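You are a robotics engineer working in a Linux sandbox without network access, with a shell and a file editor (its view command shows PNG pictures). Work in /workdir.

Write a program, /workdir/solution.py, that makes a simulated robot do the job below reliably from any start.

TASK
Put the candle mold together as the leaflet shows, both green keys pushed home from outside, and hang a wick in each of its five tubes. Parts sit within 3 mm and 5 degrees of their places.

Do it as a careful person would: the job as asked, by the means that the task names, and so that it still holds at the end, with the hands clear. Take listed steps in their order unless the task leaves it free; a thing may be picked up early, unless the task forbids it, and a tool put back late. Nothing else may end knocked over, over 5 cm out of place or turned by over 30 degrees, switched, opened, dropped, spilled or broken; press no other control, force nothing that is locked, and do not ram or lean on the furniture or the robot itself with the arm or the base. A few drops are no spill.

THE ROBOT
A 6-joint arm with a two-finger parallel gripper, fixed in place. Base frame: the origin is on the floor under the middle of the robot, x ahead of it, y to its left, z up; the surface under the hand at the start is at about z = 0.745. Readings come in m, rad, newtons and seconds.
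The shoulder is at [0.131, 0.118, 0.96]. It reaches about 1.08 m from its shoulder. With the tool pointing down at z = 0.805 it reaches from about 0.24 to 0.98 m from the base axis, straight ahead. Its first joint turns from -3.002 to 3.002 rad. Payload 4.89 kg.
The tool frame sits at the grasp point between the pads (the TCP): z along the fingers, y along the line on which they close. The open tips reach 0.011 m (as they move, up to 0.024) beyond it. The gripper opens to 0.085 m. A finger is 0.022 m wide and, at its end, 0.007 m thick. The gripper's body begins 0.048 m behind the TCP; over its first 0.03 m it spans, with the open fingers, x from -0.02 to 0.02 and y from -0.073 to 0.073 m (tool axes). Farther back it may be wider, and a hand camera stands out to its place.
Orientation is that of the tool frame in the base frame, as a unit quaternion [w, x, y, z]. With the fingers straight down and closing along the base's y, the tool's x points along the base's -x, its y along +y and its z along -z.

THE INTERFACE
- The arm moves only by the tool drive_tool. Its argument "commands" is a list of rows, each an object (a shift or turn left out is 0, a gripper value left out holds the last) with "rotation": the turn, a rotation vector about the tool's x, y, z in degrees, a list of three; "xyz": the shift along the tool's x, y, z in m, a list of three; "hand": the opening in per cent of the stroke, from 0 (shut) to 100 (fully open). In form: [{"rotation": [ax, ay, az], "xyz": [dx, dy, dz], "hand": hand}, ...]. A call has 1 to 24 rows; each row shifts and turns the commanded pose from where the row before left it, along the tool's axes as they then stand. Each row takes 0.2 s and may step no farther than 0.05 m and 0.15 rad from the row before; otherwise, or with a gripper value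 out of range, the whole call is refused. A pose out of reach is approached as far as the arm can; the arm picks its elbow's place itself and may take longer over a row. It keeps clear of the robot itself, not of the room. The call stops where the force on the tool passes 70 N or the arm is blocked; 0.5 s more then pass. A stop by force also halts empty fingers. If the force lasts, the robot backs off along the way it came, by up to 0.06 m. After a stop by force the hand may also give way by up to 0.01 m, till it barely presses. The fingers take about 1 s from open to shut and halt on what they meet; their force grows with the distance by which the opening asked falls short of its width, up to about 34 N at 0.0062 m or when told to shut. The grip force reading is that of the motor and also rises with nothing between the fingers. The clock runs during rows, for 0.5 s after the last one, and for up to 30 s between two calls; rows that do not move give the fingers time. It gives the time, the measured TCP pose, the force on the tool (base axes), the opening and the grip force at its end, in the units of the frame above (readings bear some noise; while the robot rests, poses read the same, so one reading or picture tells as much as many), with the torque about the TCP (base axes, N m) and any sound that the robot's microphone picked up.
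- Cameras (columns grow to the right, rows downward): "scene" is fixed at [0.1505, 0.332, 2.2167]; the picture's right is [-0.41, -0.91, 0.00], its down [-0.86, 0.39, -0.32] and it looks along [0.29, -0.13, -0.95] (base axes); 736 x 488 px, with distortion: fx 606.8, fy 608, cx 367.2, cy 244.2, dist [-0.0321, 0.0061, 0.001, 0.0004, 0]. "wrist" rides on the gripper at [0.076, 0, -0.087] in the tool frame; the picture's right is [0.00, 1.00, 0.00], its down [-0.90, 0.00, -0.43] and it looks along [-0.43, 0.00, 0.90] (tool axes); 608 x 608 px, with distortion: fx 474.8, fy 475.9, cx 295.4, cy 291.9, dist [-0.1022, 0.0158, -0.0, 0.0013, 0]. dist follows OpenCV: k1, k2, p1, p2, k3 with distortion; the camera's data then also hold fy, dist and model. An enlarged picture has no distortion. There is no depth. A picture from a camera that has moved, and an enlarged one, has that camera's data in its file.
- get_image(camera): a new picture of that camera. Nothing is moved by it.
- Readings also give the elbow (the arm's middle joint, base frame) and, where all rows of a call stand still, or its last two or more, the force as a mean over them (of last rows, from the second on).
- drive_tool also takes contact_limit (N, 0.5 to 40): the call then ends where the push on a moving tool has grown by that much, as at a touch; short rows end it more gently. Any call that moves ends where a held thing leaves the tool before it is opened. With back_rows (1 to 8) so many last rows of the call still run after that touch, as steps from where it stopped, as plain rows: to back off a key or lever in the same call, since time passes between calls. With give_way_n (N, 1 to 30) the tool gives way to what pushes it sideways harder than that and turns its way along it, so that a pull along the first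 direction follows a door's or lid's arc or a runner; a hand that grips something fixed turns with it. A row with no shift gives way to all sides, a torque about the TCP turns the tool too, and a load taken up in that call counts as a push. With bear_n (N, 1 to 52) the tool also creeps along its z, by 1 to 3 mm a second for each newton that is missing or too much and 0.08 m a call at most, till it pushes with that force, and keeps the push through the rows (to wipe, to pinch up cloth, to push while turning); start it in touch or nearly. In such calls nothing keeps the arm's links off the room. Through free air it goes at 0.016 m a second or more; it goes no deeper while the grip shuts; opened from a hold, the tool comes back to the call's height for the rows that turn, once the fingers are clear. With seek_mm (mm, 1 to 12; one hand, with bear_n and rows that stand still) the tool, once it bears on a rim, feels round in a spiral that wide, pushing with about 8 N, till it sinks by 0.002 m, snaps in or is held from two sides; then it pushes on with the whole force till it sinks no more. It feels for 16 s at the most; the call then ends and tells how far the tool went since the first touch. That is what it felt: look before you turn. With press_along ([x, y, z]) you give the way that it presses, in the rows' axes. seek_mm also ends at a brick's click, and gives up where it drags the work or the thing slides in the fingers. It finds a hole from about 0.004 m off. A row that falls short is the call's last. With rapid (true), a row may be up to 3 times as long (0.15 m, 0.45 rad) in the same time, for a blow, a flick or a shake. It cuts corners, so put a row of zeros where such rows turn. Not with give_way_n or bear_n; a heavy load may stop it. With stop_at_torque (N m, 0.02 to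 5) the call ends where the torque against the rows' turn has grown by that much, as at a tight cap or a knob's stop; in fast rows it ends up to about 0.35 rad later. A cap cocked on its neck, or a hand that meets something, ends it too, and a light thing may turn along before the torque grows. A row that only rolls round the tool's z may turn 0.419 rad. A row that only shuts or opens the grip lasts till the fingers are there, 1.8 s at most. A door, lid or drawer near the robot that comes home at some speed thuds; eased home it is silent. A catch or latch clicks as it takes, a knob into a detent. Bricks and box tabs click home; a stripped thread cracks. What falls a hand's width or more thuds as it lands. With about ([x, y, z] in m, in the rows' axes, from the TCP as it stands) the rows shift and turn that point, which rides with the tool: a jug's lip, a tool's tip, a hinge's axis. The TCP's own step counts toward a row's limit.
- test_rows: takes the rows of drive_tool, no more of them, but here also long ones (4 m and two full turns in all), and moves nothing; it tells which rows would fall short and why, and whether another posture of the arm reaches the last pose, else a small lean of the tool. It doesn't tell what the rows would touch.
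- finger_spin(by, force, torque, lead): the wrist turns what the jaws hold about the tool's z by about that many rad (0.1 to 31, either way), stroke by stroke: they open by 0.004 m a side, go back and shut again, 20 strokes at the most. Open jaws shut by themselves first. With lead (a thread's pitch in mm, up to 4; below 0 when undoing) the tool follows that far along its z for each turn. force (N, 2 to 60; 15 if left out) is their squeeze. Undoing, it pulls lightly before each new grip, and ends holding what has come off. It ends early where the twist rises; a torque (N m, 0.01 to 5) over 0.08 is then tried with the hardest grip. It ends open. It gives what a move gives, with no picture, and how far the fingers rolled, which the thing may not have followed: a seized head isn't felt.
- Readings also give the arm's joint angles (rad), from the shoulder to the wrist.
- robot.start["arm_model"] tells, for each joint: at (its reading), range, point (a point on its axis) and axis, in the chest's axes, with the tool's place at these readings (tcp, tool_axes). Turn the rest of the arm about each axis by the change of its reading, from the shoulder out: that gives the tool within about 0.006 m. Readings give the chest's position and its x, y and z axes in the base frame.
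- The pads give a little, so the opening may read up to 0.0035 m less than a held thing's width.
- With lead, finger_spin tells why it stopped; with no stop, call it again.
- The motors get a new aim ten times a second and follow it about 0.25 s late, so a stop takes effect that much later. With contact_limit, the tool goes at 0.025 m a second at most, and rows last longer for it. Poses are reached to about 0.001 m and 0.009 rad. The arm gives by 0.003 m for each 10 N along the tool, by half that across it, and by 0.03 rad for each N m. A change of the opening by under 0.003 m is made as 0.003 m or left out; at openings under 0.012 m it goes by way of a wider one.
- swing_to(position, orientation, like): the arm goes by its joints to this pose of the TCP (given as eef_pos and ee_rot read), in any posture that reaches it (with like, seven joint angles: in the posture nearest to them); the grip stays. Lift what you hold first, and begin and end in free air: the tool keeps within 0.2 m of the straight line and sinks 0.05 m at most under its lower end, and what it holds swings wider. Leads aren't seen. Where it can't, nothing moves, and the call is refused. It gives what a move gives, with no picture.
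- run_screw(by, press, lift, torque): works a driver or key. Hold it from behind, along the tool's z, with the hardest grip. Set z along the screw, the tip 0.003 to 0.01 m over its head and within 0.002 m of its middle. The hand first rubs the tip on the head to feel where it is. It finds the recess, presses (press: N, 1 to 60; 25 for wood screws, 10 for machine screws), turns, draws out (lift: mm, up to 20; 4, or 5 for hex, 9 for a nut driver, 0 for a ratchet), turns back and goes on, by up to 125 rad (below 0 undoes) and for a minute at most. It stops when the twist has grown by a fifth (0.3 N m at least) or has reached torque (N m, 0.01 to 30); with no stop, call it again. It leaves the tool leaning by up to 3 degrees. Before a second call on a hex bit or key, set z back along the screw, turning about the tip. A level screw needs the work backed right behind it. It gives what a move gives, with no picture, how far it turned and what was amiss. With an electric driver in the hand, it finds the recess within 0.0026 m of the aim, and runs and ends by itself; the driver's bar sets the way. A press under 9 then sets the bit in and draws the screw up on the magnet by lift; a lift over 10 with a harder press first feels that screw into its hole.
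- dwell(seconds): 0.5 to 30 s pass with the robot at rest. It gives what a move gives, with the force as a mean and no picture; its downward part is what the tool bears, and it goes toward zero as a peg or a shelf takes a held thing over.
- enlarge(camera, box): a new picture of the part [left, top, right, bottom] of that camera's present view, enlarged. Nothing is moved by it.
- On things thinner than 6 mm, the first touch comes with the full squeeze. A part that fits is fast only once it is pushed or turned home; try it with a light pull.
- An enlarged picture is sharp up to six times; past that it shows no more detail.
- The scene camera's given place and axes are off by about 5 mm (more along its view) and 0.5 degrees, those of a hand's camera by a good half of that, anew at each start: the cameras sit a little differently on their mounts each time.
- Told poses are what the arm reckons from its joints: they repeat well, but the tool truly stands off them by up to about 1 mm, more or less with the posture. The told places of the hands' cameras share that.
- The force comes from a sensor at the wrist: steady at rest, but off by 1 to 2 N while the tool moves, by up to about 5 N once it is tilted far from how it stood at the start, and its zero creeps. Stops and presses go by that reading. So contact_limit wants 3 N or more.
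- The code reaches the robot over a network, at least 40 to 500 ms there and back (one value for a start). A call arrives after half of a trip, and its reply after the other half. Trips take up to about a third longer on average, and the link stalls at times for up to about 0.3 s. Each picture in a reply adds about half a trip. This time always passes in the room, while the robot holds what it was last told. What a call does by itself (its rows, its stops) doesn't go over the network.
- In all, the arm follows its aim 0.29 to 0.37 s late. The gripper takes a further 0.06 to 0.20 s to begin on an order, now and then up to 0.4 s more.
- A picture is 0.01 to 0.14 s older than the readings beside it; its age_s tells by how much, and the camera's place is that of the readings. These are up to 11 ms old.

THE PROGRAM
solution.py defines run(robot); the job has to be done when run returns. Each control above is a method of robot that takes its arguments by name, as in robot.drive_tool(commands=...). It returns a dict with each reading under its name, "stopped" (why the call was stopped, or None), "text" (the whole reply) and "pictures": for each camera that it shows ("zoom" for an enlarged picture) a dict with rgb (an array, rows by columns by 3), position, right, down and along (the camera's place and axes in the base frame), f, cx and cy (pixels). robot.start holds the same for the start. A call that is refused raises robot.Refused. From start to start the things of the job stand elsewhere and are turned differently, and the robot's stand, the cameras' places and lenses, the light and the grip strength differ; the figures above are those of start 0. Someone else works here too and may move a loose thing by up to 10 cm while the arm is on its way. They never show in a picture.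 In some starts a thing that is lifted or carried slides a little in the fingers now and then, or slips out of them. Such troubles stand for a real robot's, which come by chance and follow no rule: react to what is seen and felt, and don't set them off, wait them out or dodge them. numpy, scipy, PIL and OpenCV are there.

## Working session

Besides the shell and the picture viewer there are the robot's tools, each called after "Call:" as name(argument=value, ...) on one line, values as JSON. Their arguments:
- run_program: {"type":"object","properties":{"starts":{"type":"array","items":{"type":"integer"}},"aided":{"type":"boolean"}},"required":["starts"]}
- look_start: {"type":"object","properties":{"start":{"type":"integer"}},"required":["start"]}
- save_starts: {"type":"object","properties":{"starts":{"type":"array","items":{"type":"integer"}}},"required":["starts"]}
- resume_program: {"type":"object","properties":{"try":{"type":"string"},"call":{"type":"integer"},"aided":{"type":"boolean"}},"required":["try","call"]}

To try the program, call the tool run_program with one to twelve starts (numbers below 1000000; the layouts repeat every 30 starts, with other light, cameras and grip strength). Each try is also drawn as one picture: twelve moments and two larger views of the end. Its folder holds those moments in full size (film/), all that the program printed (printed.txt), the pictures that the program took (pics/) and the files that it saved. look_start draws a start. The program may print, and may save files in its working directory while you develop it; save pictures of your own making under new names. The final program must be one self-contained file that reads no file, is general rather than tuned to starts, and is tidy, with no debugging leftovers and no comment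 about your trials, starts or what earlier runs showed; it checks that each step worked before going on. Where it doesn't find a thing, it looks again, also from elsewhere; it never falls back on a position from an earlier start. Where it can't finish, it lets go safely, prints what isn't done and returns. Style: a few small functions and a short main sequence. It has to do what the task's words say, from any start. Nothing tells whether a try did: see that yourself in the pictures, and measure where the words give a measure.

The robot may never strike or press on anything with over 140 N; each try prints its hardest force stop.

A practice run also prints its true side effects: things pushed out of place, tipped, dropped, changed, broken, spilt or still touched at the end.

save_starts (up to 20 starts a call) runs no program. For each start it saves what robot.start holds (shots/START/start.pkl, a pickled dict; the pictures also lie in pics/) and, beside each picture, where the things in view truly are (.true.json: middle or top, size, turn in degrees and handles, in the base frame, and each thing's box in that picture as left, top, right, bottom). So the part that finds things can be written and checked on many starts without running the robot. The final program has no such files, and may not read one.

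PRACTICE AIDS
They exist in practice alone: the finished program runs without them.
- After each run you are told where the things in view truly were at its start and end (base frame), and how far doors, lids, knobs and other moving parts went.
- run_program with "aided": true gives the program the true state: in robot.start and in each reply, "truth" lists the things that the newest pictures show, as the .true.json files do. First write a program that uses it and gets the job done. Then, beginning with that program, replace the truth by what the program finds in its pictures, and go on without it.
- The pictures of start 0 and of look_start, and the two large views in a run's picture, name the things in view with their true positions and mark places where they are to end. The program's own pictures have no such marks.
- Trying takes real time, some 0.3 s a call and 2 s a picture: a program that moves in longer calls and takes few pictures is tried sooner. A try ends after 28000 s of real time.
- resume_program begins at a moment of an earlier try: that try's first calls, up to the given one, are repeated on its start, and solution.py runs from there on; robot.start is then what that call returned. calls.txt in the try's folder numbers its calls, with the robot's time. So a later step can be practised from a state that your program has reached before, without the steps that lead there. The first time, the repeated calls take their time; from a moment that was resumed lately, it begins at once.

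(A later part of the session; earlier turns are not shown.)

```bash
cd /workdir; grep -v "^    \|found" runs/011_start5/log.txt | cut -c1-130 | grep -v "track cup" | head -150
```

```text
locate base 0 0.98 True [4s #3]
mount [1.9 0.5 2.4] base [447.6 590.2 762.6] support 0.89 [30s #15]
locate tube tray 0 0.75 True [42s #20]
locate wick tray 0 0.72 True [68s #30]
tactic 0 [104s #38]
plan cup [77, 722, 753] tilt 0 slot None cost 0.06 tip [ 0.   0.  10.3] slant 0 way 1 [104s #38]
  gripped 22.8 of 25.0
  held cup [-0.   0.   0.3] [ 0.  -0.2  0. ] score 1.26 3
  held cup [-0.1  0.   0.2] [ 0.  -0.1 -0. ] score 1.22 3
  anchor base [0.1 0.2 0. ] 0.02 deg 301 0.85
  held cup [ 0.3 -0.  -0.4] [ 0.  -0.1 -0. ] score 1.26 3
  anchor base [-0.1  0.2  0. ] 0.01 deg 218 0.96
  home: short by -1.2 F [-1.  -0.6  3.8] 
  set down cup [404, 533, 763] tilt 0 slot None [-72.9   0.3  -8. ] [172s #56]
tactic 0 [175s #57]
plan cup [137, 715, 753] tilt 0 slot None cost 0.10 tip [ 0.   0.  10.3] slant 0 way 1 [175s #57]
  gripped 21.6 of 25.0
  held cup [-0.4  0.   0.3] [ 0.  -0.5 -0. ] score 1.27 3
  held cup [-0.   0.   0.1] [ 0.  -0.1  0. ] score 1.27 3
  anchor base [-0.2 -0.6  0. ] 0.02 deg 301 0.94
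  held cup [ 0.1 -0.  -0.2] [ 0. -0.  0.] score 1.25 3
  anchor base [0.2 0.6 0. ] 0.03 deg 209 0.95
  home: short by -1.3 F [-0.3  0.7  0.7] stopped
  set down cup [425, 562, 763] tilt 0 slot None [-36.5   0.5  -8. ] [230s #75]
tactic 0 [235s #76]
plan cup [129, 777, 765] tilt 0 slot None cost 0.47 tip [-0.4  0.  11.8] slant 15 way 1 [235s #76]
  gripped 21.9 of 25.0
  held cup [-1.1  0.1  0.4] [-0.   0.1 -0. ] score 1.28 3
  held cup [-0.3 -0.   0.5] [ 0.  -0.1  0. ] score 1.23 3
  anchor base [ 0.1 -0.3  0. ] 0.03 deg 301 0.92
  held cup [-0. -0.  0.] [ 0.  -0.2  0. ] score 1.27 3
  anchor base [0.5 0.7 0. ] 0.07 deg 196 0.93
  home: short by 0.3 F [-0.4  0.9  0.6] 
  set down cup [448, 590, 763] tilt 0 slot None [-0.6 -0.2 -8. ] [288s #94]
tactic 0 [305s #95]
plan cup [228, 777, 765] tilt 0 slot None cost 0.34 tip [-6.   0.   8.8] slant 0 way 1 [305s #95]
  gripped 21.6 of 25.0
  held cup [-0.9  0.1  2.4] [ 0. -1. -0.] score 1.23 3
  held cup [-0.1 -0.   0.2] [-0.  -0.2  0. ] score 1.17 3
  anchor base [-0.7 -0.9  0. ] 0.07 deg 267 0.87
  held cup [ 0.3  0.  -0.3] [ 0.   0.1 -0. ] score 1.18 3
  anchor base [-0.   0.4  0. ] 0.05 deg 188 0.87
  home: short by -0.4 F [-0.3  0.   0.5] stopped
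  set down cup [471, 621, 763] tilt 0 slot None [38.9 -0.5 -8. ] [357s #113]
tactic 0 [369s #114]
plan cup [471, 621, 763] tilt 0 slot None cost 0.12 tip [ 0.   0.  10.3] slant 0 way 1 [369s #114]
  gripped 21.9 of 25.0
  held cup [ 0.6  0.1 -1. ] [-0.  11.1 -0. ] score 1.25 108
  held cup [ 0.   0.  -0.1] [ 0.  0. -0.] score 1.26 3
  anchor base [-0.1 -0.1  0. ] 0.02 deg 265 0.92
  held cup [ 0.1 -0.  -0.1] [0. 0. 0.] score 1.29 3
  anchor base [0.4 0.5 0. ] 0.04 deg 176 0.92
  home: short by -0.1 F [1.9 1.7 1.5] 
  set down cup [469, 619, 763] tilt 0 slot None [34.9 -0.  -8. ] [427s #132]
tactic 1 [449s #133]
plan cup [296, 780, 765] tilt 0 slot None cost 0.55 tip [-0.4  0.  11.8] slant 15 way 1 [449s #133]
  gripped 25.5 of 25.0
TROUBLE the hand was stopped: stopped in row 4: the held thing left the tool; the commanded pose is now the measured one [480s #14
  held cup [ 2.1 -0.7  3.8] [-0. 17.  0.] score 0.41 108
TROUBLE the cup is no longer in the fingers [486s #143]
search [0.3 0.8 0.8] {'cup': 1} [489s #144]
tactic 0 [514s #152]
plan cup [297, 779, 766] tilt 0 slot None cost 0.45 tip [-0.4  0.  11.8] slant 15 way 1 [514s #152]
  gripped 22.5 of 25.0
  held cup [-2.4  0.   2.4] [-0. -0.  0.] score 1.20 3
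  held cup [0.  0.1 0. ] [ 0.  -0.1 -0. ] score 1.20 3
  anchor base [-0.7 -1.   0. ] 0.09 deg 230 0.87
  held cup [ 0.2 -0.  -0.2] [-0.   0.2  0. ] score 1.23 3
  anchor base [0.1 0.2 0. ] 0.04 deg 173 0.90
  home: short by -0.8 F [-0.8 -1.6  2.3] 
  set down cup [490, 647, 763] tilt 0 slot None [71.3 -0.2 -8. ] [577s #172]
  anchor base [0.2 0.2 0. ] 0.13 deg 411 0.87
  anchor base [-0.2 -0.3  0. ] 0.08 deg 386 0.89
  inspect cup 0 [1.17, 1.37]
  inspect cup 1 [1.21, 1.3]
  inspect cup 2 [1.11, 1.2]
  inspect cup 3 [1.12, 1.18]
  inspect cup 4 [1.17, 1.07]
tactic 0 [591s #177]
plan post [112, 821, 824] tilt 0 slot None cost -0.01 tip [ 0.  0. 57.] slant 0 way 1 [591s #177]
  track post [-0.7 -0.1  0. ] 0.3 deg, score 1.31
  track post [-0.3  0.3  0. ] 0.2 deg, score 1.41
  gripped 36.0 of 36.0
  held post [ 0.4  0.1 -0. ] [-0.   0.7  0. ] score 1.39 3
  held post [-0.1  0.  -0.2] [ 0.  -0.4  0. ] score 1.34 3
  anchor base [0.  0.3 0. ] 0.01 deg 225 0.89
  held post [-0.3 -0.1  0.4] [-0.   0.1  0. ] score 1.31 3
  anchor base [-0.   0.3  0. ] 0.02 deg 153 0.89
  home: short by 0.2 F [-0.6 -1.   3.5] 
  track post [-0.1 -0.   0. ] 0.1 deg, score 1.36
  set down post [512, 677, 813] tilt 0 slot None [107.9   0.1   0. ] [640s #196]
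tactic 0 [642s #197]
plan post [672, 281, 824] tilt 0 slot None cost 0.01 tip [ 0.  0. 57.] slant 0 way 1 [642s #197]
  track post [0.3 0.  0. ] 0.2 deg, score 1.38
  track post [ 0.1 -0.7  0. ] 0.3 deg, score 1.43
  gripped 36.0 of 36.0
  held post [ 1.9 -0.  -0.3] [-0. -0.  0.] score 1.21 3
  held post [-1.2  0.3  1.8] [-0.   0.6 -0. ] score 1.17 3
  anchor base [ 0.7 -0.8  0. ] 0.11 deg 166 0.94
  held post [ 0. -0.  0.] [ 0.  -0.1  0. ] score 1.21 3
  anchor base [-0.3  0.6  0. ] 0.08 deg 106 0.99
  home: short by -0.2 F [-0.9  0.1  3.4] 
  track post [-0.2  0.5  0. ] 0.2 deg, score 1.37
  set down post [383, 505, 813] tilt 0 slot None [-107.7    0.4    0. ] [688s #217]
  anchor base [ 0.  -0.2  0. ] 0.06 deg 302 0.81
  anchor base [-0.3 -0.4  0. ] 0.12 deg 303 0.88
  inspect cup 0 [1.17, 1.26]
  inspect cup 1 [1.18, 1.25]
  inspect cup 2 [1.21, 1.16]
  inspect cup 3 [1.17, 1.2]
  inspect cup 4 [1.21, 1.15]
  inspect post 1 [1.36, 1.24]
  inspect post 0 [1.39, 1.37]
tactic 1 [704s #222]
plan plate [682, 394, 771] tilt 0 slot None cost 0.86 tip [ 0.   0.6 -7.7] slant 12 way 2 [704s #222]
  track plate [0.1 0.4 0. ] 0.1 deg, score 1.41
  track plate [ 0.  -0.5  0. ] 0.0 deg, score 1.37
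  gripped 56.7 of 57.2
  held plate [ 0.5  0.1 -1.4] [1.9 0.6 0.2] score 1.21 3
  held plate [-1.2 -0.2  0.8] [-1.7  0.1  0.1] score 1.19 3
  anchor base [-0.6 -0.7  0. ] 0.08 deg 137 0.80
  held plate [-0.1  0.   0.1] [-0.7 -0.  -0.1] score 1.23 3
  anchor base [0. 0. 0.] 0.13 deg 0 0.00
  held plate [ 0.  -0.   0.1] [-0.2 -0.1 -0. ] score 1.18 3
  anchor base [-0.2  0.1  0. ] 0.13 deg 55 1.00
  home: short by 0.2 F [-0.3 -0.1  0.6] stopped
  track plate [-0.1  1.1  0. ] 0.2 deg, score 1.41
  set down plate [447, 590, 848] tilt 0 slot None [ 0.8  0.8 90. ] [765s #246]
  anchor plate [0.2 0.1 0. ] 0.15 deg 404 0.99
  anchor plate [-0.3  0.7  0. ] 0.24 deg 383 0.87
  inspect cup 0 [1.2]
  inspect cup 1 [1.18]
  inspect cup 2 [1.1]
  inspect cup 3 [1.12]
  inspect cup 4 [1.15]
  inspect post 1 [1.29]
  inspect post 0 [1.34]
  inspect plate 0 [1.45, 1.35]
tactic 0 [778s #251]
plan key [143, 665, 754] tilt 0 slot None cost 0.41 tip [-13.7   0.    3.5] slant 0 way 1 [778s #251]
  track key [-0.2 -0.4  0. ] 0.5 deg, score 1.42
  track key [-0.5 -1.   0. ] 0.2 deg, score 1.38
  gripped 14.1 of 14.0
  held key [ 0.6  0.1 -1. ] [-0.   0.7 -0. ] score 1.35 3
  held key [ 0.2  0.1 -0.3] [ 0.  -0.2 -0. ] score 1.21 3
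  anchor plate [ 0.6 -0.4  0. ] 0.40 deg 165 1.00
  held key [-0.1 -0.1  0.1] [0. 0. 0.] score 1.09 108
  anchor plate [-0.6  0.8  0. ] 0.70 deg 42 0.93
  home: short by 2.6 F [-2.6 -0.7  5.1] stopped
  held key [ 0.3 -0.  -0.4] [ 0.  -0.1 -0. ] score 1.10 3
```

```bash
cd /workdir && ls && wc -l src/*.py && ls runs | tail -5
```

```text
all.sh
build.sh
collect.py
dev.py
ds.py
lib0.py
meas.py
mont.py
pics
pv.py
rd.py
runs
sheet.py
shots
solution.py
src
start0
t.py
t1.py
t2.py
t3.py
t4.py
t5.py
tr.py
v
x1.py
  171 src/a_geo.py
   89 src/b_models.py
  194 src/c_view.py
   57 src/d_find.py
  286 src/d_parts.py
  139 src/e_arm.py
  276 src/f_plan.py
  298 src/g_cell.py
  191 src/h_work.py
   41 src/y_main.py
   16 src/z_debug.py
 1758 total
008_start5
008_start8
009_start5
010_start5
011_start5
```

```bash
cd /workdir && cat src/a_geo.py src/b_models.py
```

```text
import collections
import copy
import functools
import itertools

import cv2
import numpy as np
from scipy import fft, ndimage
from scipy.spatial import ConvexHull
from scipy.spatial.transform import Rotation

MM = 0.001
FAR = 30 * MM
UP = np.array([0.0, 0.0, 1.0])


# ---------------------------------------------------------------- poses (4 x 4 matrices)

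def pose(p=(0, 0, 0), rot=None):
    T = np.eye(4)
    T[:3, 3] = p
    if rot is not None:
        T[:3, :3] = rot
    return T


def turn(axis, degrees):
    return pose(rot=Rotation.from_euler(axis, degrees, degrees=True).as_matrix())


def shift(x=0.0, y=0.0, z=0.0):
    return pose((x, y, z))


def twist(v):
    """The pose for a shift v[:3] and a rotation vector v[3:]."""
    return pose(v[:3], cv2.Rodrigues(np.array(v[3:], float))[0])


def inv(T):
    return pose(-T[:3, :3].T @ T[:3, 3], T[:3, :3].T)


def apply(T, points):
    return np.asarray(points) @ T[:3, :3].T + T[:3, 3]


def unit(v):
    return v / (np.linalg.norm(v, axis=-1, keepdims=True) + 1e-12)


def heading(v):
    return np.degrees(np.arctan2(v[1], v[0]))


def angle(a, b):
    return np.degrees(np.arccos(np.clip(unit(a) @ unit(b), -1, 1)))


def gap(A, B):
    """The distance (m) and the turn (degrees) between two poses."""
    cosine = (np.trace(A[:3, :3].T @ B[:3, :3]) - 1) / 2
    return np.linalg.norm(A[:3, 3] - B[:3, 3]), np.degrees(np.arccos(np.clip(cosine, -1, 1)))


def frame(p, z, x):
    """The pose at p with the given z axis and its x axis as near to x as can be."""
    z = unit(np.asarray(z, float))
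    y = unit(np.cross(z, x))
    return pose(p, np.column_stack([np.cross(y, z), y, z]))


# ---------------------------------------------------------------- shapes (sizes in mm)

def box(x, y, z, bevel=0.0):
    """The corners of a box with the given ranges and bevelled edges."""
    corners = np.array(list(itertools.product(x, y, z)), float)
    inward = np.sign(corners.mean(0) - corners) * bevel
    return np.vstack([corners + inward * (1 - keep) for keep in np.eye(3)])


def ring(r, z, x=0.0, y=0.0, n=32):
    a = np.arange(n) * 2 * np.pi / n
    return np.column_stack([x + r * np.cos(a), y + r * np.sin(a), np.full(n, float(z))])


def lathe(*radii_and_heights):
    return np.vstack([ring(r, z) for r, z in radii_and_heights])


def oblong(half_x, half_y, z, x=0.0, y=0.0):
    return np.array([[x + i * half_x, y + j * half_y, z] for i, j in ((1, 1), (-1, 1), (-1, -1), (1, -1))], float)


def along_edge(a, b, spacing):
    n = max(1, round(np.linalg.norm(b - a) / spacing))
    return a + np.outer((np.arange(n) + 0.5) / n, b - a)


class Shape:
    """Convex solids and the rims of holes in their faces, with points sampled along all edges."""

    def __init__(self, solids, rims=(), spacing=2.0):
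        self.solids = [np.asarray(s, float) * MM for s in solids]
        self.corners = np.vstack(self.solids)
        self.middle = (self.corners.min(0) + self.corners.max(0)) / 2
        self.half = np.ptp(self.corners, axis=0) / 2
        self.radius = np.linalg.norm(self.corners - self.middle, axis=1).max()
        self.balls = np.array([[*s.mean(0), np.linalg.norm(s - s.mean(0), axis=1).max()] for s in self.solids])
        hulls = [ConvexHull(s) for s in self.solids]
        self.planes = [np.unique(h.equations.round(7), axis=0) for h in hulls]
        self.faces = np.vstack(self.planes).T.astype(np.float32)
        self.firsts = np.cumsum([0] + [len(q) for q in self.planes[:-1]])
        rows = [row for i, hull in enumerate(hulls) for row in self.hull_edges(i, hull, spacing * MM)]
        for loop, normal in rims:
            for a, b in zip(loop * MM, np.roll(loop * MM, 1, 0)):
                rows += [(p, unit(b - a), normal, normal, np.ones(3)) for p in along_edge(a, b, spacing * MM)]
        self.points, self.tangents, self.left, self.right, rim = np.array(rows, float).transpose(1, 0, 2)
        self.rim = rim[:, 0] > 0
        self.wire = np.vstack([self.corners, self.points[~self.rim]])
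        self.crease = self.rim | ((self.left * self.right).sum(1) < 0.5)

    def hull_edges(self, index, hull, spacing):
        others = self.planes[:index] + self.planes[index + 1:]
        for i, neighbours in enumerate(hull.neighbors):
            for k, j in enumerate(neighbours):
                left, right = hull.equations[i, :3], hull.equations[j, :3]
                if j > i and left @ right < 0.9999:
                    a, b = hull.points[np.delete(hull.simplices[i], k)]
                    for p in along_edge(a, b, spacing):
                        if all((q[:, :3] @ p + q[:, 3]).max() > 1e-5 for q in others):
                            yield p, unit(b - a), left, right, np.zeros(3)

    def distance(self, points):
        """A lower bound of each point's distance to the shape (in its frame), negative inside."""
        heights = self.faces[:3].T @ points.T.astype(np.float32) + self.faces[3][:, None]
        return np.min([part.max(0) for part in np.split(heights, self.firsts[1:])], axis=0)

    def gap_to(self, other, T):
        """A lower bound of the gap to another shape that has the pose T in this one's frame; FAR at most."""
        gaps = [FAR]
        for shape, points in ((self, apply(T, other.wire)), (other, apply(inv(T), self.wire))):
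            points = points[(np.abs(points - shape.middle) < shape.half + FAR).all(1)]
            gaps.append(shape.distance(points).min(initial=FAR))
        return min(gaps)

    def pieces(self):
        return [Shape([solid / MM], spacing=4) for solid in self.solids]

    def grown(self, margin):
        """A copy that hides what lies within the margin, too."""
        other = copy.copy(self)
        other.planes = [q - (0, 0, 0, margin) for q in self.planes]
        other.balls = self.balls + (0, 0, 0, 2 * margin)
        return other

    def hides(self, points, eye, slack=0.4 * MM):
        """Which points the shape hides from the eye (all in its frame)."""
        rays = unit(eye - points)
        hidden = np.zeros(len(points), bool)
        offsets = self.balls[:, :3] - eye
        near = (offsets ** 2).sum(1)[:, None] - (offsets @ rays.T) ** 2 < self.balls[:, 3:] ** 2
        for i in np.flatnonzero(near.any(1)):
            q = self.planes[i]
            rate = rays[near[i]] @ q[:, :3].T
            rate[np.abs(rate) < 1e-9] = 1e-9
            t = -(points[near[i]] @ q[:, :3].T + q[:, 3]) / rate
            enter = np.where(rate < 0, t, 0).max(1).clip(0)
            hidden[near[i]] |= np.where(rate > 0, t, np.inf).min(1) > enter + slack
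        return hidden


# ---------------------------------------------------------------- the things of the job

TABLE = 0.745
BOARD = TABLE + 12 * MM
PITCH = (-72, -36, 0, 36, 72)
ENDS = (-108, 108)
RACK = (-100, -50, 0, 50, 100)


def rack():
    return [box((-22, 22), (-135, 135), (90, 98)), box((-22, 22), (125, 135), (0, 90)),
            box((-22, 22), (-135, -125), (0, 90))]


def tray(hole, holder):
    """A board with a five-hole rack along its back and a holder for a post; z = 0 is the board's top."""
    return Shape([box((-200, 35), (-140, 140), (-12, 0)), box((-185, -135), (holder - 22, holder + 22), (0, 17)),
                  *rack()], [(ring(hole, 98, 0, y), UP) for y in RACK], 4)


def key_hole(side):
    loop = [(6 * side, y, z) for y, z in ((-4.5, 90), (4.5, 90), (4.5, 99.8), (-4.5, 99.8))]
    return np.array(loop, float), np.array([side, 0.0, 0.0])


def cup(squash=1.0):
    """A rubber cup; a grip narrows it along its y axis."""
    scale = (1, squash, 1)
    return Shape([lathe((11.5, 0), (12.5, 1), (12.5, 16)) * scale], [(ring(10.8, 16) * scale, UP)], 2)


SHAPES = {
    "base": Shape([box((-135, 135), (-50, 50), (-18, 0), 1.2)],
                  [(ring(13.2, -1.2, x), UP) for x in PITCH] + [(oblong(7.5, 13.5, 0, x), UP) for x in ENDS], 3),
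    "plate": Shape([box((-134, 134), (-28, 28), (-10, 0), 1)],
                   [(ring(12, -1, x), UP) for x in PITCH] + [(oblong(6.6, 13.55, 0, x), UP) for x in ENDS], 3),
    "cup": cup(),
    "post": Shape([box((-11, 11), (-18, 18), (0, 80), 0.8),
                   np.vstack([oblong(7, 13, 0), oblong(7, 13, -10), oblong(5, 11, -12)]),
                   np.vstack([oblong(6, 13, 80), oblong(6, 13, 110), oblong(3, 10, 113)])],
                  [key_hole(1), key_hole(-1)], 2),
    "key": Shape([box((-12.4, 0), (-7, 7), (0, 20), 1),
                  np.vstack([box((0, 20), (-4, 4), (0.2, 8.3)), box((20, 22), (-2, 2), (0.2, 6.3))])], spacing=1),
    "tube": Shape([lathe((4, 0), (11, 16), (11, 94)), lathe((13.5, 94), (13.5, 106))], [(ring(11.3, 106), UP)], 3),
    "mouth": Shape([lathe((13.5, 104), (13.5, 106))], [(ring(11.3, 106), UP)], 3),
    "wick": Shape([box((-15, 15), (-4.5, 4.5), (0, 14.3), 1.5), np.vstack([ring(1.3, 0, n=8), ring(1.3, -85, n=8)])]),
    "rack": Shape(rack(), spacing=8),
    "tube tray": tray(12, 80),
    "wick tray": tray(10, -80),
    "leaflet": Shape([apply(turn("y", 30), box((0, 3), (-210, 210), (0, 300)))], spacing=8),
}


# ---------------------------------------------------------------- the hand

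LENS = shift(76.3 * MM, 0, -86.6 * MM) @ turn("z", 90) @ turn("x", -25.49)
STROKE = 85 * MM


def fingertip(width):
    """How far the fingertips reach beyond the TCP at this opening."""
    return (np.sqrt(57.5 ** 2 - (width / MM / 2 - 5.7) ** 2) - 33) * MM


def prism(half_x, *corners):
    return np.array([(x, y, z) for x in (-half_x, half_x) for y, z in corners], float)


@functools.lru_cache(maxsize=None)
def hand_shape(width_mm, fingers_only=False):
    h, t = width_mm / 2, fingertip(width_mm * MM) / MM
    crank = 30.6 - 83.5j + 31.8 * np.exp(1j * (0.67 - 0.8 * width_mm / 85))
    y, z = crank.real, crank.imag
    finger = [box((-11, 11), (h, h + 7), (t - 38, t)),
              prism(8, (h + 7, t - 5), (h + 12.5, t - 9), (h + 12.5, t - 40), (h + 7, t - 40)),
              prism(20, (h + 1, t - 40), (h + 7, t - 35), (h + 14, t - 40), (20, -80), (7, -77)),
              prism(14, (h + 10, t - 30), (h + 28, t - 41), (h + 32, t - 48), (y + 7, z), (y + 3, z - 7), (30, -92))]
    solids = finger + [s * (1, -1, 1) for s in finger]
    solids.append(prism(21, (-22, -48), (22, -48), (44, -75), (44, -90), (-44, -90), (-44, -75)))
    if not fingers_only:
        solids += [np.vstack([ring(41, z, n=12) for z in (-80, -200)]), box((-52, -20), (-19, 19), (-117, -76)),
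                   box((60, 101), (-17, 17), (-124, -78)), box((35, 60), (-7, 7), (-125, -98))]
    return Shape(solids, spacing=5)


def hand_at(width, fingers_only=False):
    return hand_shape(int(round(width / MM)), fingers_only)
```

```bash
cd /workdir && cat src/c_view.py src/d_find.py src/e_arm.py
```

```text
# ---------------------------------------------------------------- pictures and model fitting

class View:
    """A picture with its camera. `mount` corrects the told camera pose, `wood` is the table's hue
    and `blinds` are things in front."""

    def __init__(self, picture, mount=np.eye(4), wood=None):
        self.rgb = np.ascontiguousarray(picture["rgb"])
        smooth = cv2.GaussianBlur(self.rgb.astype(np.float32), (0, 0), 0.8)
        self.lab = cv2.cvtColor(smooth / 255, cv2.COLOR_RGB2Lab)
        red, green, blue = np.log(smooth + 6).transpose(2, 0, 1)
        hue = np.stack([red - green, green - blue, (red + green + blue) / 3])
        few = hue[:, ::3, ::3].reshape(3, -1).T
        wooden = (few > (0.1, 0.15, 4) if wood is None else np.abs(few - wood) < (0.08, 0.14, 0.7)).all(1)
        self.wood = np.median(few[wooden], 0) if wood is None or wooden.mean() > 0.1 else wood
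        self.hue = (hue - self.wood[:, None, None]).astype(np.float16)
        self.size = np.array(self.rgb.shape[1::-1])
        self.focal = np.array([picture["f"], picture.get("fy", picture["f"])])
        self.centre = np.array([picture["cx"], picture["cy"]]) - 0.5
        self.dist = np.array(picture.get("dist", np.zeros(5)), float)
        self.told = frame(picture["position"], picture["along"], picture["right"])
        self.blinds = []
        self.remount(mount)

    def remount(self, mount):
        self.camera = self.told @ mount
        self.eye = self.camera[:3, 3]

    def project(self, points, camera=None):
        camera = (self.camera if camera is None else camera).astype(points.dtype)
        x, y, z = camera[:3, :3].T @ points.reshape(-1, 3).T - (camera[:3, 3] @ camera[:3, :3])[:, None]
        z = np.maximum(z, np.maximum(np.abs(x), np.abs(y)) / 1.5 + 1e-6)
        x, y = x / z, y / z
        k1, k2, p1, p2, k3 = self.dist.tolist()
        r2 = x * x + y * y
        radial = 1 + r2 * (k1 + r2 * (k2 + r2 * k3)) + 2 * p1 * y + 2 * p2 * x
        (fx, fy), (cx, cy) = self.focal.tolist(), self.centre.tolist()
        pixels = np.stack([(x * radial + p2 * r2) * fx + cx, (y * radial + p1 * r2) * fy + cy], -1)
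        return pixels.reshape(*points.shape[:-1], 2)

    def rays(self, pixels):
        xy = ((np.asarray(pixels, float) - self.centre) / self.focal).reshape(-1, 1, 2)
        xy = cv2.undistortPoints(xy, np.eye(3), self.dist).reshape(-1, 2)
        return unit(np.column_stack([xy, np.ones(len(xy))]) @ self.camera[:3, :3].T)

    def on_level(self, pixels, z):
        rays = self.rays(pixels)
        return self.eye + rays * ((z - self.eye[2]) / np.minimum(rays[:, 2], -1e-3))[:, None]

    def pixel_size(self, points):
        return np.maximum((points - self.eye) @ self.camera[:3, 2], 0.01) / self.focal[0]

    def sees(self, points, others=()):
        pixels = self.project(points)
        seen = ((pixels > 3) & (pixels < self.size - 4)).all(1)
        for shape, T in [*self.blinds, *others]:
            if seen.any():
                seen[seen] = ~shape.hides((points[seen] - T[:3, 3]) @ T[:3, :3], (self.eye - T[:3, 3]) @ T[:3, :3])
        return seen

    def silhouette(self, things):
        image = np.zeros(self.size[::-1], np.uint8)
        for shape, T in things:
            for solid in shape.solids:
                corners = apply(T, solid)
                corners = corners[(corners - self.eye) @ self.camera[:3, 2] > 0.01]
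                if len(corners) > 2:
                    cv2.fillConvexPoly(image, cv2.convexHull(self.project(corners).round().astype(np.int32)), 1)
        return image > 0


def sample(image, pixels):
    pixels = pixels.astype(np.float32)
    return cv2.remap(image, pixels[..., 0], pixels[..., 1], cv2.INTER_LINEAR, borderMode=cv2.BORDER_REPLICATE)


def visible_edges(view, shape, T, others=()):
    """The indices of the shape's edge points that show in the view."""
    eye = apply(inv(T), view.eye)
    sight = unit(eye - shape.points)
    left, right = (sight * shape.left).sum(1), (sight * shape.right).sum(1)
    shown = np.where(shape.rim, left > 0.15, (left * right < 0) | (shape.crease & (left > 0) & (right > 0)))
    index = np.flatnonzero(shown)
    lifted = shape.points + MM * np.where(shape.rim[:, None], 1.5 * shape.left, 0.2 * sight)
    index = index[~shape.hides(lifted[index], eye)]
    return index[view.sees(apply(T, shape.points[index]), others)]


def match_edges(view, shape, T, reach, others=()):
    """For each visible edge point: the point, its normal in the picture, the best picture edge
    within `reach` (m) along that normal, and that edge's strength."""
    index = visible_edges(view, shape, T, others)
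    if len(index) < 3:
        return np.zeros((0, 3)), np.zeros((0, 2)), np.zeros((0, 2)), np.zeros(0)
    points = apply(T, shape.points[index])
    pixels = view.project(points)
    along = unit(view.project(points + 1e-4 * shape.tangents[index] @ T[:3, :3].T) - pixels)
    normal = along[:, ::-1] * (1, -1)
    span = max(2.0, reach / np.median(view.pixel_size(points)))
    stride = max(0.7, span / 10)
    steps = np.arange(-int(span / stride) - 2, int(span / stride) + 3) * stride
    lines = pixels[:, None] + steps[None, :, None] * normal[:, None]
    colour = sum(sample(view.lab, lines + k * along[:, None]) for k in (-1.5, 0, 1.5)) / 3
    slope = np.linalg.norm(colour[:, 2:] - colour[:, :-2], axis=2)
    before, here, after = slope[:, :-2], slope[:, 1:-1], slope[:, 2:]
    peaks = np.where((here >= before) & (here > after), here, 0)
    best = (np.sqrt(peaks) * np.exp(-0.7 * (steps[2:-2] / span) ** 2)).argmax(1)
    pick = np.arange(len(best)), best
    fraction = (0.5 * (before - after) / np.minimum(before - 2 * here + after, -1e-6))[pick].clip(-1, 1)
    offset = steps[2:-2][best] + fraction * stride
    return shape.points[index], normal, pixels + offset[:, None] * normal, peaks[pick]


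def edge_errors(view, T, match, camera=None):
    points, normal, found, _ = match
    points = apply(T, points)
    return ((view.project(points, camera) - found) * normal).sum(1) * view.pixel_size(points)


def robust_step(errors, count, weight, scale, stiffness):
    """Minimises errors(v) over v by reweighted least squares on its linearisation at 0."""
    e = errors(np.zeros(count))
    J = np.column_stack([(errors(1e-5 * d) - e) / 1e-5 for d in np.eye(count)])
    v = np.zeros(count)
    for _ in range(4):
        w = weight / (1 + ((e + J @ v) / scale) ** 2) ** 2
        v = -np.linalg.solve(J.T @ (J * w[:, None]) + np.diag(stiffness), J.T @ (w * e))
    return v


FLAT = (0, 1, 5)
LEVEL = (0, 1, 2, 5)
FREE = (0, 1, 2, 3, 4, 5)


def refine(views, shape, T, reaches=(3, 2, 1, 1), free=FREE, others=(), axes=None):
    """Moves the shape, along and about the free ones of the axes, till its edges lie on the pictures' edges.
    The reaches are search widths in mm."""
    grain = np.array([view.pixel_size(T[:3, 3]) for view in views])
    for reach in reaches:
        matches = [match_edges(view, shape, T, reach * MM, others) for view in views]
        weight = np.concatenate([m[3].clip(0, 6) / 6 * share for m, share in zip(matches, grain.min() / grain)])
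        if weight.sum() < 5:
            break
        centre = pose(apply(T, shape.middle), axes)

        def moved(v):
            return centre @ twist(np.eye(6)[:, free] @ v) @ inv(centre) @ T

        def errors(v):
            trial = moved(v)
            return np.concatenate([edge_errors(view, trial, m) for view, m in zip(views, matches)])

        stiffness = np.repeat([0.1, 0.1 * shape.radius ** 2], 3)[list(free)]
        T = moved(robust_step(errors, len(free), weight, 0.7 * reach * MM, stiffness))
    return T


def edge_hits(views, shape, T, tolerance=0.6, others=()):
    """For each of the shape's visible edge points, how well (0 to 1) it lies on a picture edge."""
    hits = []
    for view in views:
        limit = max(tolerance * MM, view.pixel_size(T[:3, 3]))
        match = match_edges(view, shape, T, 2.5 * limit, others)
        hits.append((np.abs(edge_errors(view, T, match)) < limit) * (match[3] / 4).clip(0, 1))
    return np.concatenate(hits)


def support(views, shape, T, tolerance=0.6, others=()):
    hits = edge_hits(views, shape, T, tolerance, others)
    return hits.sum() / (len(hits) + 8)


def calibrate(views, shape, T):
    """The camera's mount, and the pose of a level shape, on which all the views agree."""
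    mount = np.eye(4)
    for reaches in ((10, 7, 4, 2), (3, 2), (1.5,), (1,), (0.7,)):
        matches = [match_edges(view, shape, refine([view], shape, T, reaches[:-1], FLAT), reaches[-1] * MM)
                   for view in views]

        def moved(v):
            return T @ twist([*v[:3], 0, 0, v[3]]), mount @ twist(v[4:])

        def errors(v):
            trial, lens = moved(v)
            return np.concatenate([edge_errors(view, trial, m, view.told @ lens) for view, m in zip(views, matches)])

        weight = np.concatenate([m[3] for m in matches]).clip(0, 6) / 6
        T, mount = moved(robust_step(errors, 10, weight, 0.5 * reaches[0] * MM, np.full(10, 1e-3)))
        for view in views:
            view.remount(mount)
    return mount, T


# ---------------------------------------------------------------- finding things

def level_outline(shape, z):
    """The shape's edge points at the height z, and their directions as doubled complex angles."""
    keep = (np.abs(shape.points[:, 2] - z) < 1.3 * MM) & (np.abs(shape.tangents[:, 2]) < 0.1)
    weight = np.where(shape.rim[keep], 1.0, 0.7)
    return shape.points[keep, :2] @ (1, 1j), weight * (shape.tangents[keep, :2] @ (1, 1j)) ** 2


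def edge_map(view, z, centre, radius, cell):
    """The picture's edges on the level z as doubled complex directions, and the map's corner."""
    ticks = np.arange(-radius, radius, cell)
    x, y = np.meshgrid(centre[0] + ticks, centre[1] + ticks)
    pixels = view.project(np.stack([x, y, np.full_like(x, z)], -1))
    inside = ((pixels > 0) & (pixels < view.size - 1)).all(-1)
    image = cv2.GaussianBlur(sample(view.lab, pixels), (0, 0), 0.8)
    gx, gy = (cv2.Sobel(image, cv2.CV_32F, *d, scale=0.125) for d in ((1, 0), (0, 1)))
    doubled = -((gx + 1j * gy) ** 2).sum(-1)
    return inside * doubled / (np.abs(doubled) + 2.0), complex(x[0, 0], y[0, 0])


def find_outline(view, outline, z, centre, radius, yaws, count, cell=2.5 * MM):
    """The best places (x, y, yaw) for a level outline within the radius round the centre."""
    points, directions = outline
    edges, corner = edge_map(view, z, centre, radius, cell)
    size = [fft.next_fast_len(n + int(np.abs(points).max() / cell)) for n in edges.shape]
    spectrum = fft.fft2(edges.astype(np.complex64), size)
    best, best_yaw = np.zeros(edges.shape), np.zeros(edges.shape)
    for yaw in yaws:
        spin = np.exp(1j * np.radians(yaw))
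        cells = np.round(points * spin / cell)
        kernel = np.zeros(size, np.complex64)
        np.add.at(kernel, (cells.imag.astype(int), cells.real.astype(int)), directions * spin ** 2)
        score = fft.ifft2(spectrum * fft.fft2(kernel).conj()).real[:len(edges), :len(edges)]
        best_yaw[score > best] = yaw
        best = np.maximum(best, score)
    rows, columns = np.nonzero((best == cv2.dilate(best, np.ones((7, 7)))) & (best > 0))
    order = np.argsort(-best[rows, columns])[:count]
    return [(corner.real + c * cell, corner.imag + r * cell, best_yaw[r, c])
            for r, c in zip(rows[order], columns[order])]


def find_flat(views, kind, centre, radius):
    """The pose of the base or of a tray and its support, searched for in the first view."""
    shape = SHAPES[kind]
    z = TABLE - shape.corners[:, 2].min()
    starts = []
    for level in {0.0, shape.corners[:, 2].max()}:
        points, directions = level_outline(shape, level)
        middle = (points.real.min() + points.real.max()) / 2
        places = find_outline(views[0], (points - middle, directions), z + level, centre, radius, range(0, 180, 2), 4)
        starts += [shift(x, y, z) @ turn("z", yaw + flip) @ shift(-middle) for x, y, yaw in places for flip in (0, 180)]
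    poses = [refine(views, shape, T, (6, 4, 3, 2), FLAT) for T in starts] or [shift(*centre)]
    T = max(poses, key=lambda T: (edge_hits(views, shape, T, 1.5) - 0.35).sum())
    return support(views, shape, T, 1.5), T


# ---------------------------------------------------------------- the arm

def blend(A, B, share):
    spin = Rotation.from_matrix(A[:3, :3].T @ B[:3, :3]).as_rotvec()
    return pose(A[:3, 3] + share * (B[:3, 3] - A[:3, 3]), A[:3, :3] @ cv2.Rodrigues(share * spin)[0])


def between(A, B, step):
    """Evenly spaced poses on the straight way from A to B, without A."""
    distance, rotation = gap(A, B)
    count = int(max(1, np.ceil(distance / step), np.ceil(rotation / 8)))
    return [blend(A, B, i / count) for i in range(1, count + 1)]


class Kinematics:
    """The arm's joints, as robot.start describes them."""

    def __init__(self, start):
        model = start["arm_model"]
        self.used = [i for i, axis in enumerate(model["axis"]) if np.any(axis)]
        chest = np.array(start["chest position"], float)
        self.rest, self.limits, axes, points = (np.array(model[k], float)[self.used]
                                                for k in ("at", "range", "axis", "point"))
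        self.axes, self.points = unit(axes), points + chest
        self.tool = frame(chest + model["tcp"], model["tool_axes"][2], model["tool_axes"][0])

    def forward(self, q):
        """The tool's pose, and each joint's point and axis."""
        T, points, axes = np.eye(4), [], []
        for point, axis, change in zip(self.points, self.axes, q - self.rest):
            points.append(apply(T, point))
            axes.append(T[:3, :3] @ axis)
            rot = cv2.Rodrigues(axis * change)[0]
            T = T @ pose(point - rot @ point, rot)
        return T @ self.tool, np.array(points), np.array(axes)

    def solve(self, T):
        """Joint angles for the pose in the start's kind of posture, or None if it is out of easy reach."""
        swing = heading(T[:3, 3] - self.points[0]) - heading(self.tool[:3, 3] - self.points[0])
        roll = heading(T[:3, 1]) - heading(self.tool[:3, 1]) - swing
        q = self.rest + np.radians([swing, 0, 0, 0, 0, -roll])
        for _ in range(25):
            now, points, axes = self.forward(q)
            error = np.r_[T[:3, 3] - now[:3, 3], cv2.Rodrigues(T[:3, :3] @ now[:3, :3].T)[0].ravel()]
            if np.abs(error).max() < 2e-4:
                q[5] = (q[5] + np.pi) % (2 * np.pi) - np.pi
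                inside = (q > self.limits[:, 0] + 0.08).all() and (q < self.limits[:, 1] - 0.08).all()
                return q if inside and q[2] > 0.3 and abs(np.sin(q[4])) > 0.4 else None
            J = np.hstack([np.cross(axes, now[:3, 3] - points), axes]).T
            step = J.T @ np.linalg.solve(J @ J.T + 1e-4 * np.eye(6), error)
            q = q + step / max(1.0, np.abs(step).max() / 0.5)
            if q[2] < 0.1:
                break
        return None

    def spheres(self, q):
        """The middles of balls, 6 cm in radius, that cover the forearm and the wrist."""
        T, points, _ = self.forward(q)
        chain = [points[2], points[3], points[4], apply(T, (0, 0, -0.242))]
        return np.vstack([np.linspace(a, b, n) for a, b, n in zip(chain, chain[1:], (8, 4, 4))])


class Trouble(Exception):
    """A step did not work."""


class Arm:
    """Moves the hand and takes pictures. `hand` is where it is and `aim` where it was last told to be,
    both by the wrist camera's reckoning."""

    def __init__(self, robot):
        self.robot = robot
        self.joints = Kinematics(robot.start)
        self.mount, self.wood = np.eye(4), None
        self.offsets = [np.zeros(6)]
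        self.note(robot.start)
        self.aim = self.hand

    def note(self, reply):
        w, x, y, z = reply["ee_rot"]
        self.reading = pose(reply["eef_pos"], Rotation.from_quat([x, y, z, w]).as_matrix())
        bias = twist(np.mean(self.offsets[-12:], axis=0))
        self.hand = pose(self.reading[:3, 3] + bias[:3, 3], bias[:3, :3] @ self.reading[:3, :3])
        self.q = np.array(reply["joint angles"])[self.joints.used]
        CALLS[0] += 1  # DBG
        self.width, self.force, self.stopped = reply["width"], np.array(reply["contact_force"]), reply["stopped"]

    def follow(self, path, step=45 * MM, **options):
        """Drives through the poses and comes to rest; returns False if something stopped the hand."""
        poses = [self.aim] + [T for A, B in zip([self.aim, *path], path) for T in between(A, B, step)]
        poses += [path[-1]] * (1 if step < 10 * MM else 3)
        for first in range(0, len(poses) - 1, 24):
            batch = poses[first:first + 25]
            moves = [inv(A) @ B for A, B in zip(batch, batch[1:])]
            self.note(self.robot.drive_tool(commands=[
                {"xyz": M[:3, 3].tolist(), "rotation": Rotation.from_matrix(M[:3, :3]).as_rotvec(True).tolist()}
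                for M in moves], **options))
            log("    drive", len(moves), options or "", "off", (self.hand[:3, 3] - batch[-1][:3, 3]) / MM, "%.2f" % gap(self.hand, batch[-1])[1], "F", self.force, (self.stopped or "")[:70 if self.stopped and "as much as" in self.stopped else 300], level=2)  # DBG
            if self.stopped:
                self.aim = self.hand
                return False
        pushed = np.linalg.norm(self.force) > 3
        self.aim = blend(path[-1], self.hand, 0 if pushed else 0.25 if gap(path[-1], self.hand)[0] < 1.3 * MM else 0.8)
        return True

    def go(self, *path, step=45 * MM, **options):
        """Like follow, for a way that has to be free."""
        if not self.follow(path, step, **options):
            raise Trouble(f"the hand was stopped: {self.stopped}")

    def grip(self, width):
        row = {"hand": float(np.clip(100 * width / STROKE, 0, 100))}
        self.note(self.robot.drive_tool(commands=[row, {}]))
        log("    grip %.1f -> %.1f" % (width / MM, self.width / MM), "F", self.force, self.stopped or "", level=2)  # DBG
        return self.width

    def look(self):
        view = View(self.robot.get_image(camera="wrist")["pictures"]["wrist"], self.mount, self.wood)
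        self.hand = view.told @ inv(LENS)
        CALLS[0] += 1  # DBG
        spin = cv2.Rodrigues(self.hand[:3, :3] @ self.reading[:3, :3].T)[0].ravel()
        self.offsets.append(np.r_[self.hand[:3, 3] - self.reading[:3, 3], spin])
        log("    look #%d" % CALLS[0], level=2)  # DBG
        view.blinds = [(hand_at(self.width, True).grown(1.5 * MM), self.hand)]
        return view


def tool_down(bearing, pitch=0.0):
    """Fingers down, the camera looking toward the bearing; pitch swings the fingers that way, too."""
    return turn("z", bearing) @ turn("y", 180 - pitch)


def viewpoint(target, bearing, slant, distance):
    """The hand's pose for seeing the target from `slant` degrees off the vertical."""
    T = tool_down(bearing, slant - 15)
    sight = T[:3, :3] @ (-np.sin(np.radians(15)), 0, np.cos(np.radians(15)))
    return pose(np.asarray(target) - distance * sight - T[:3, :3] @ LENS[:3, 3], T[:3, :3])
```

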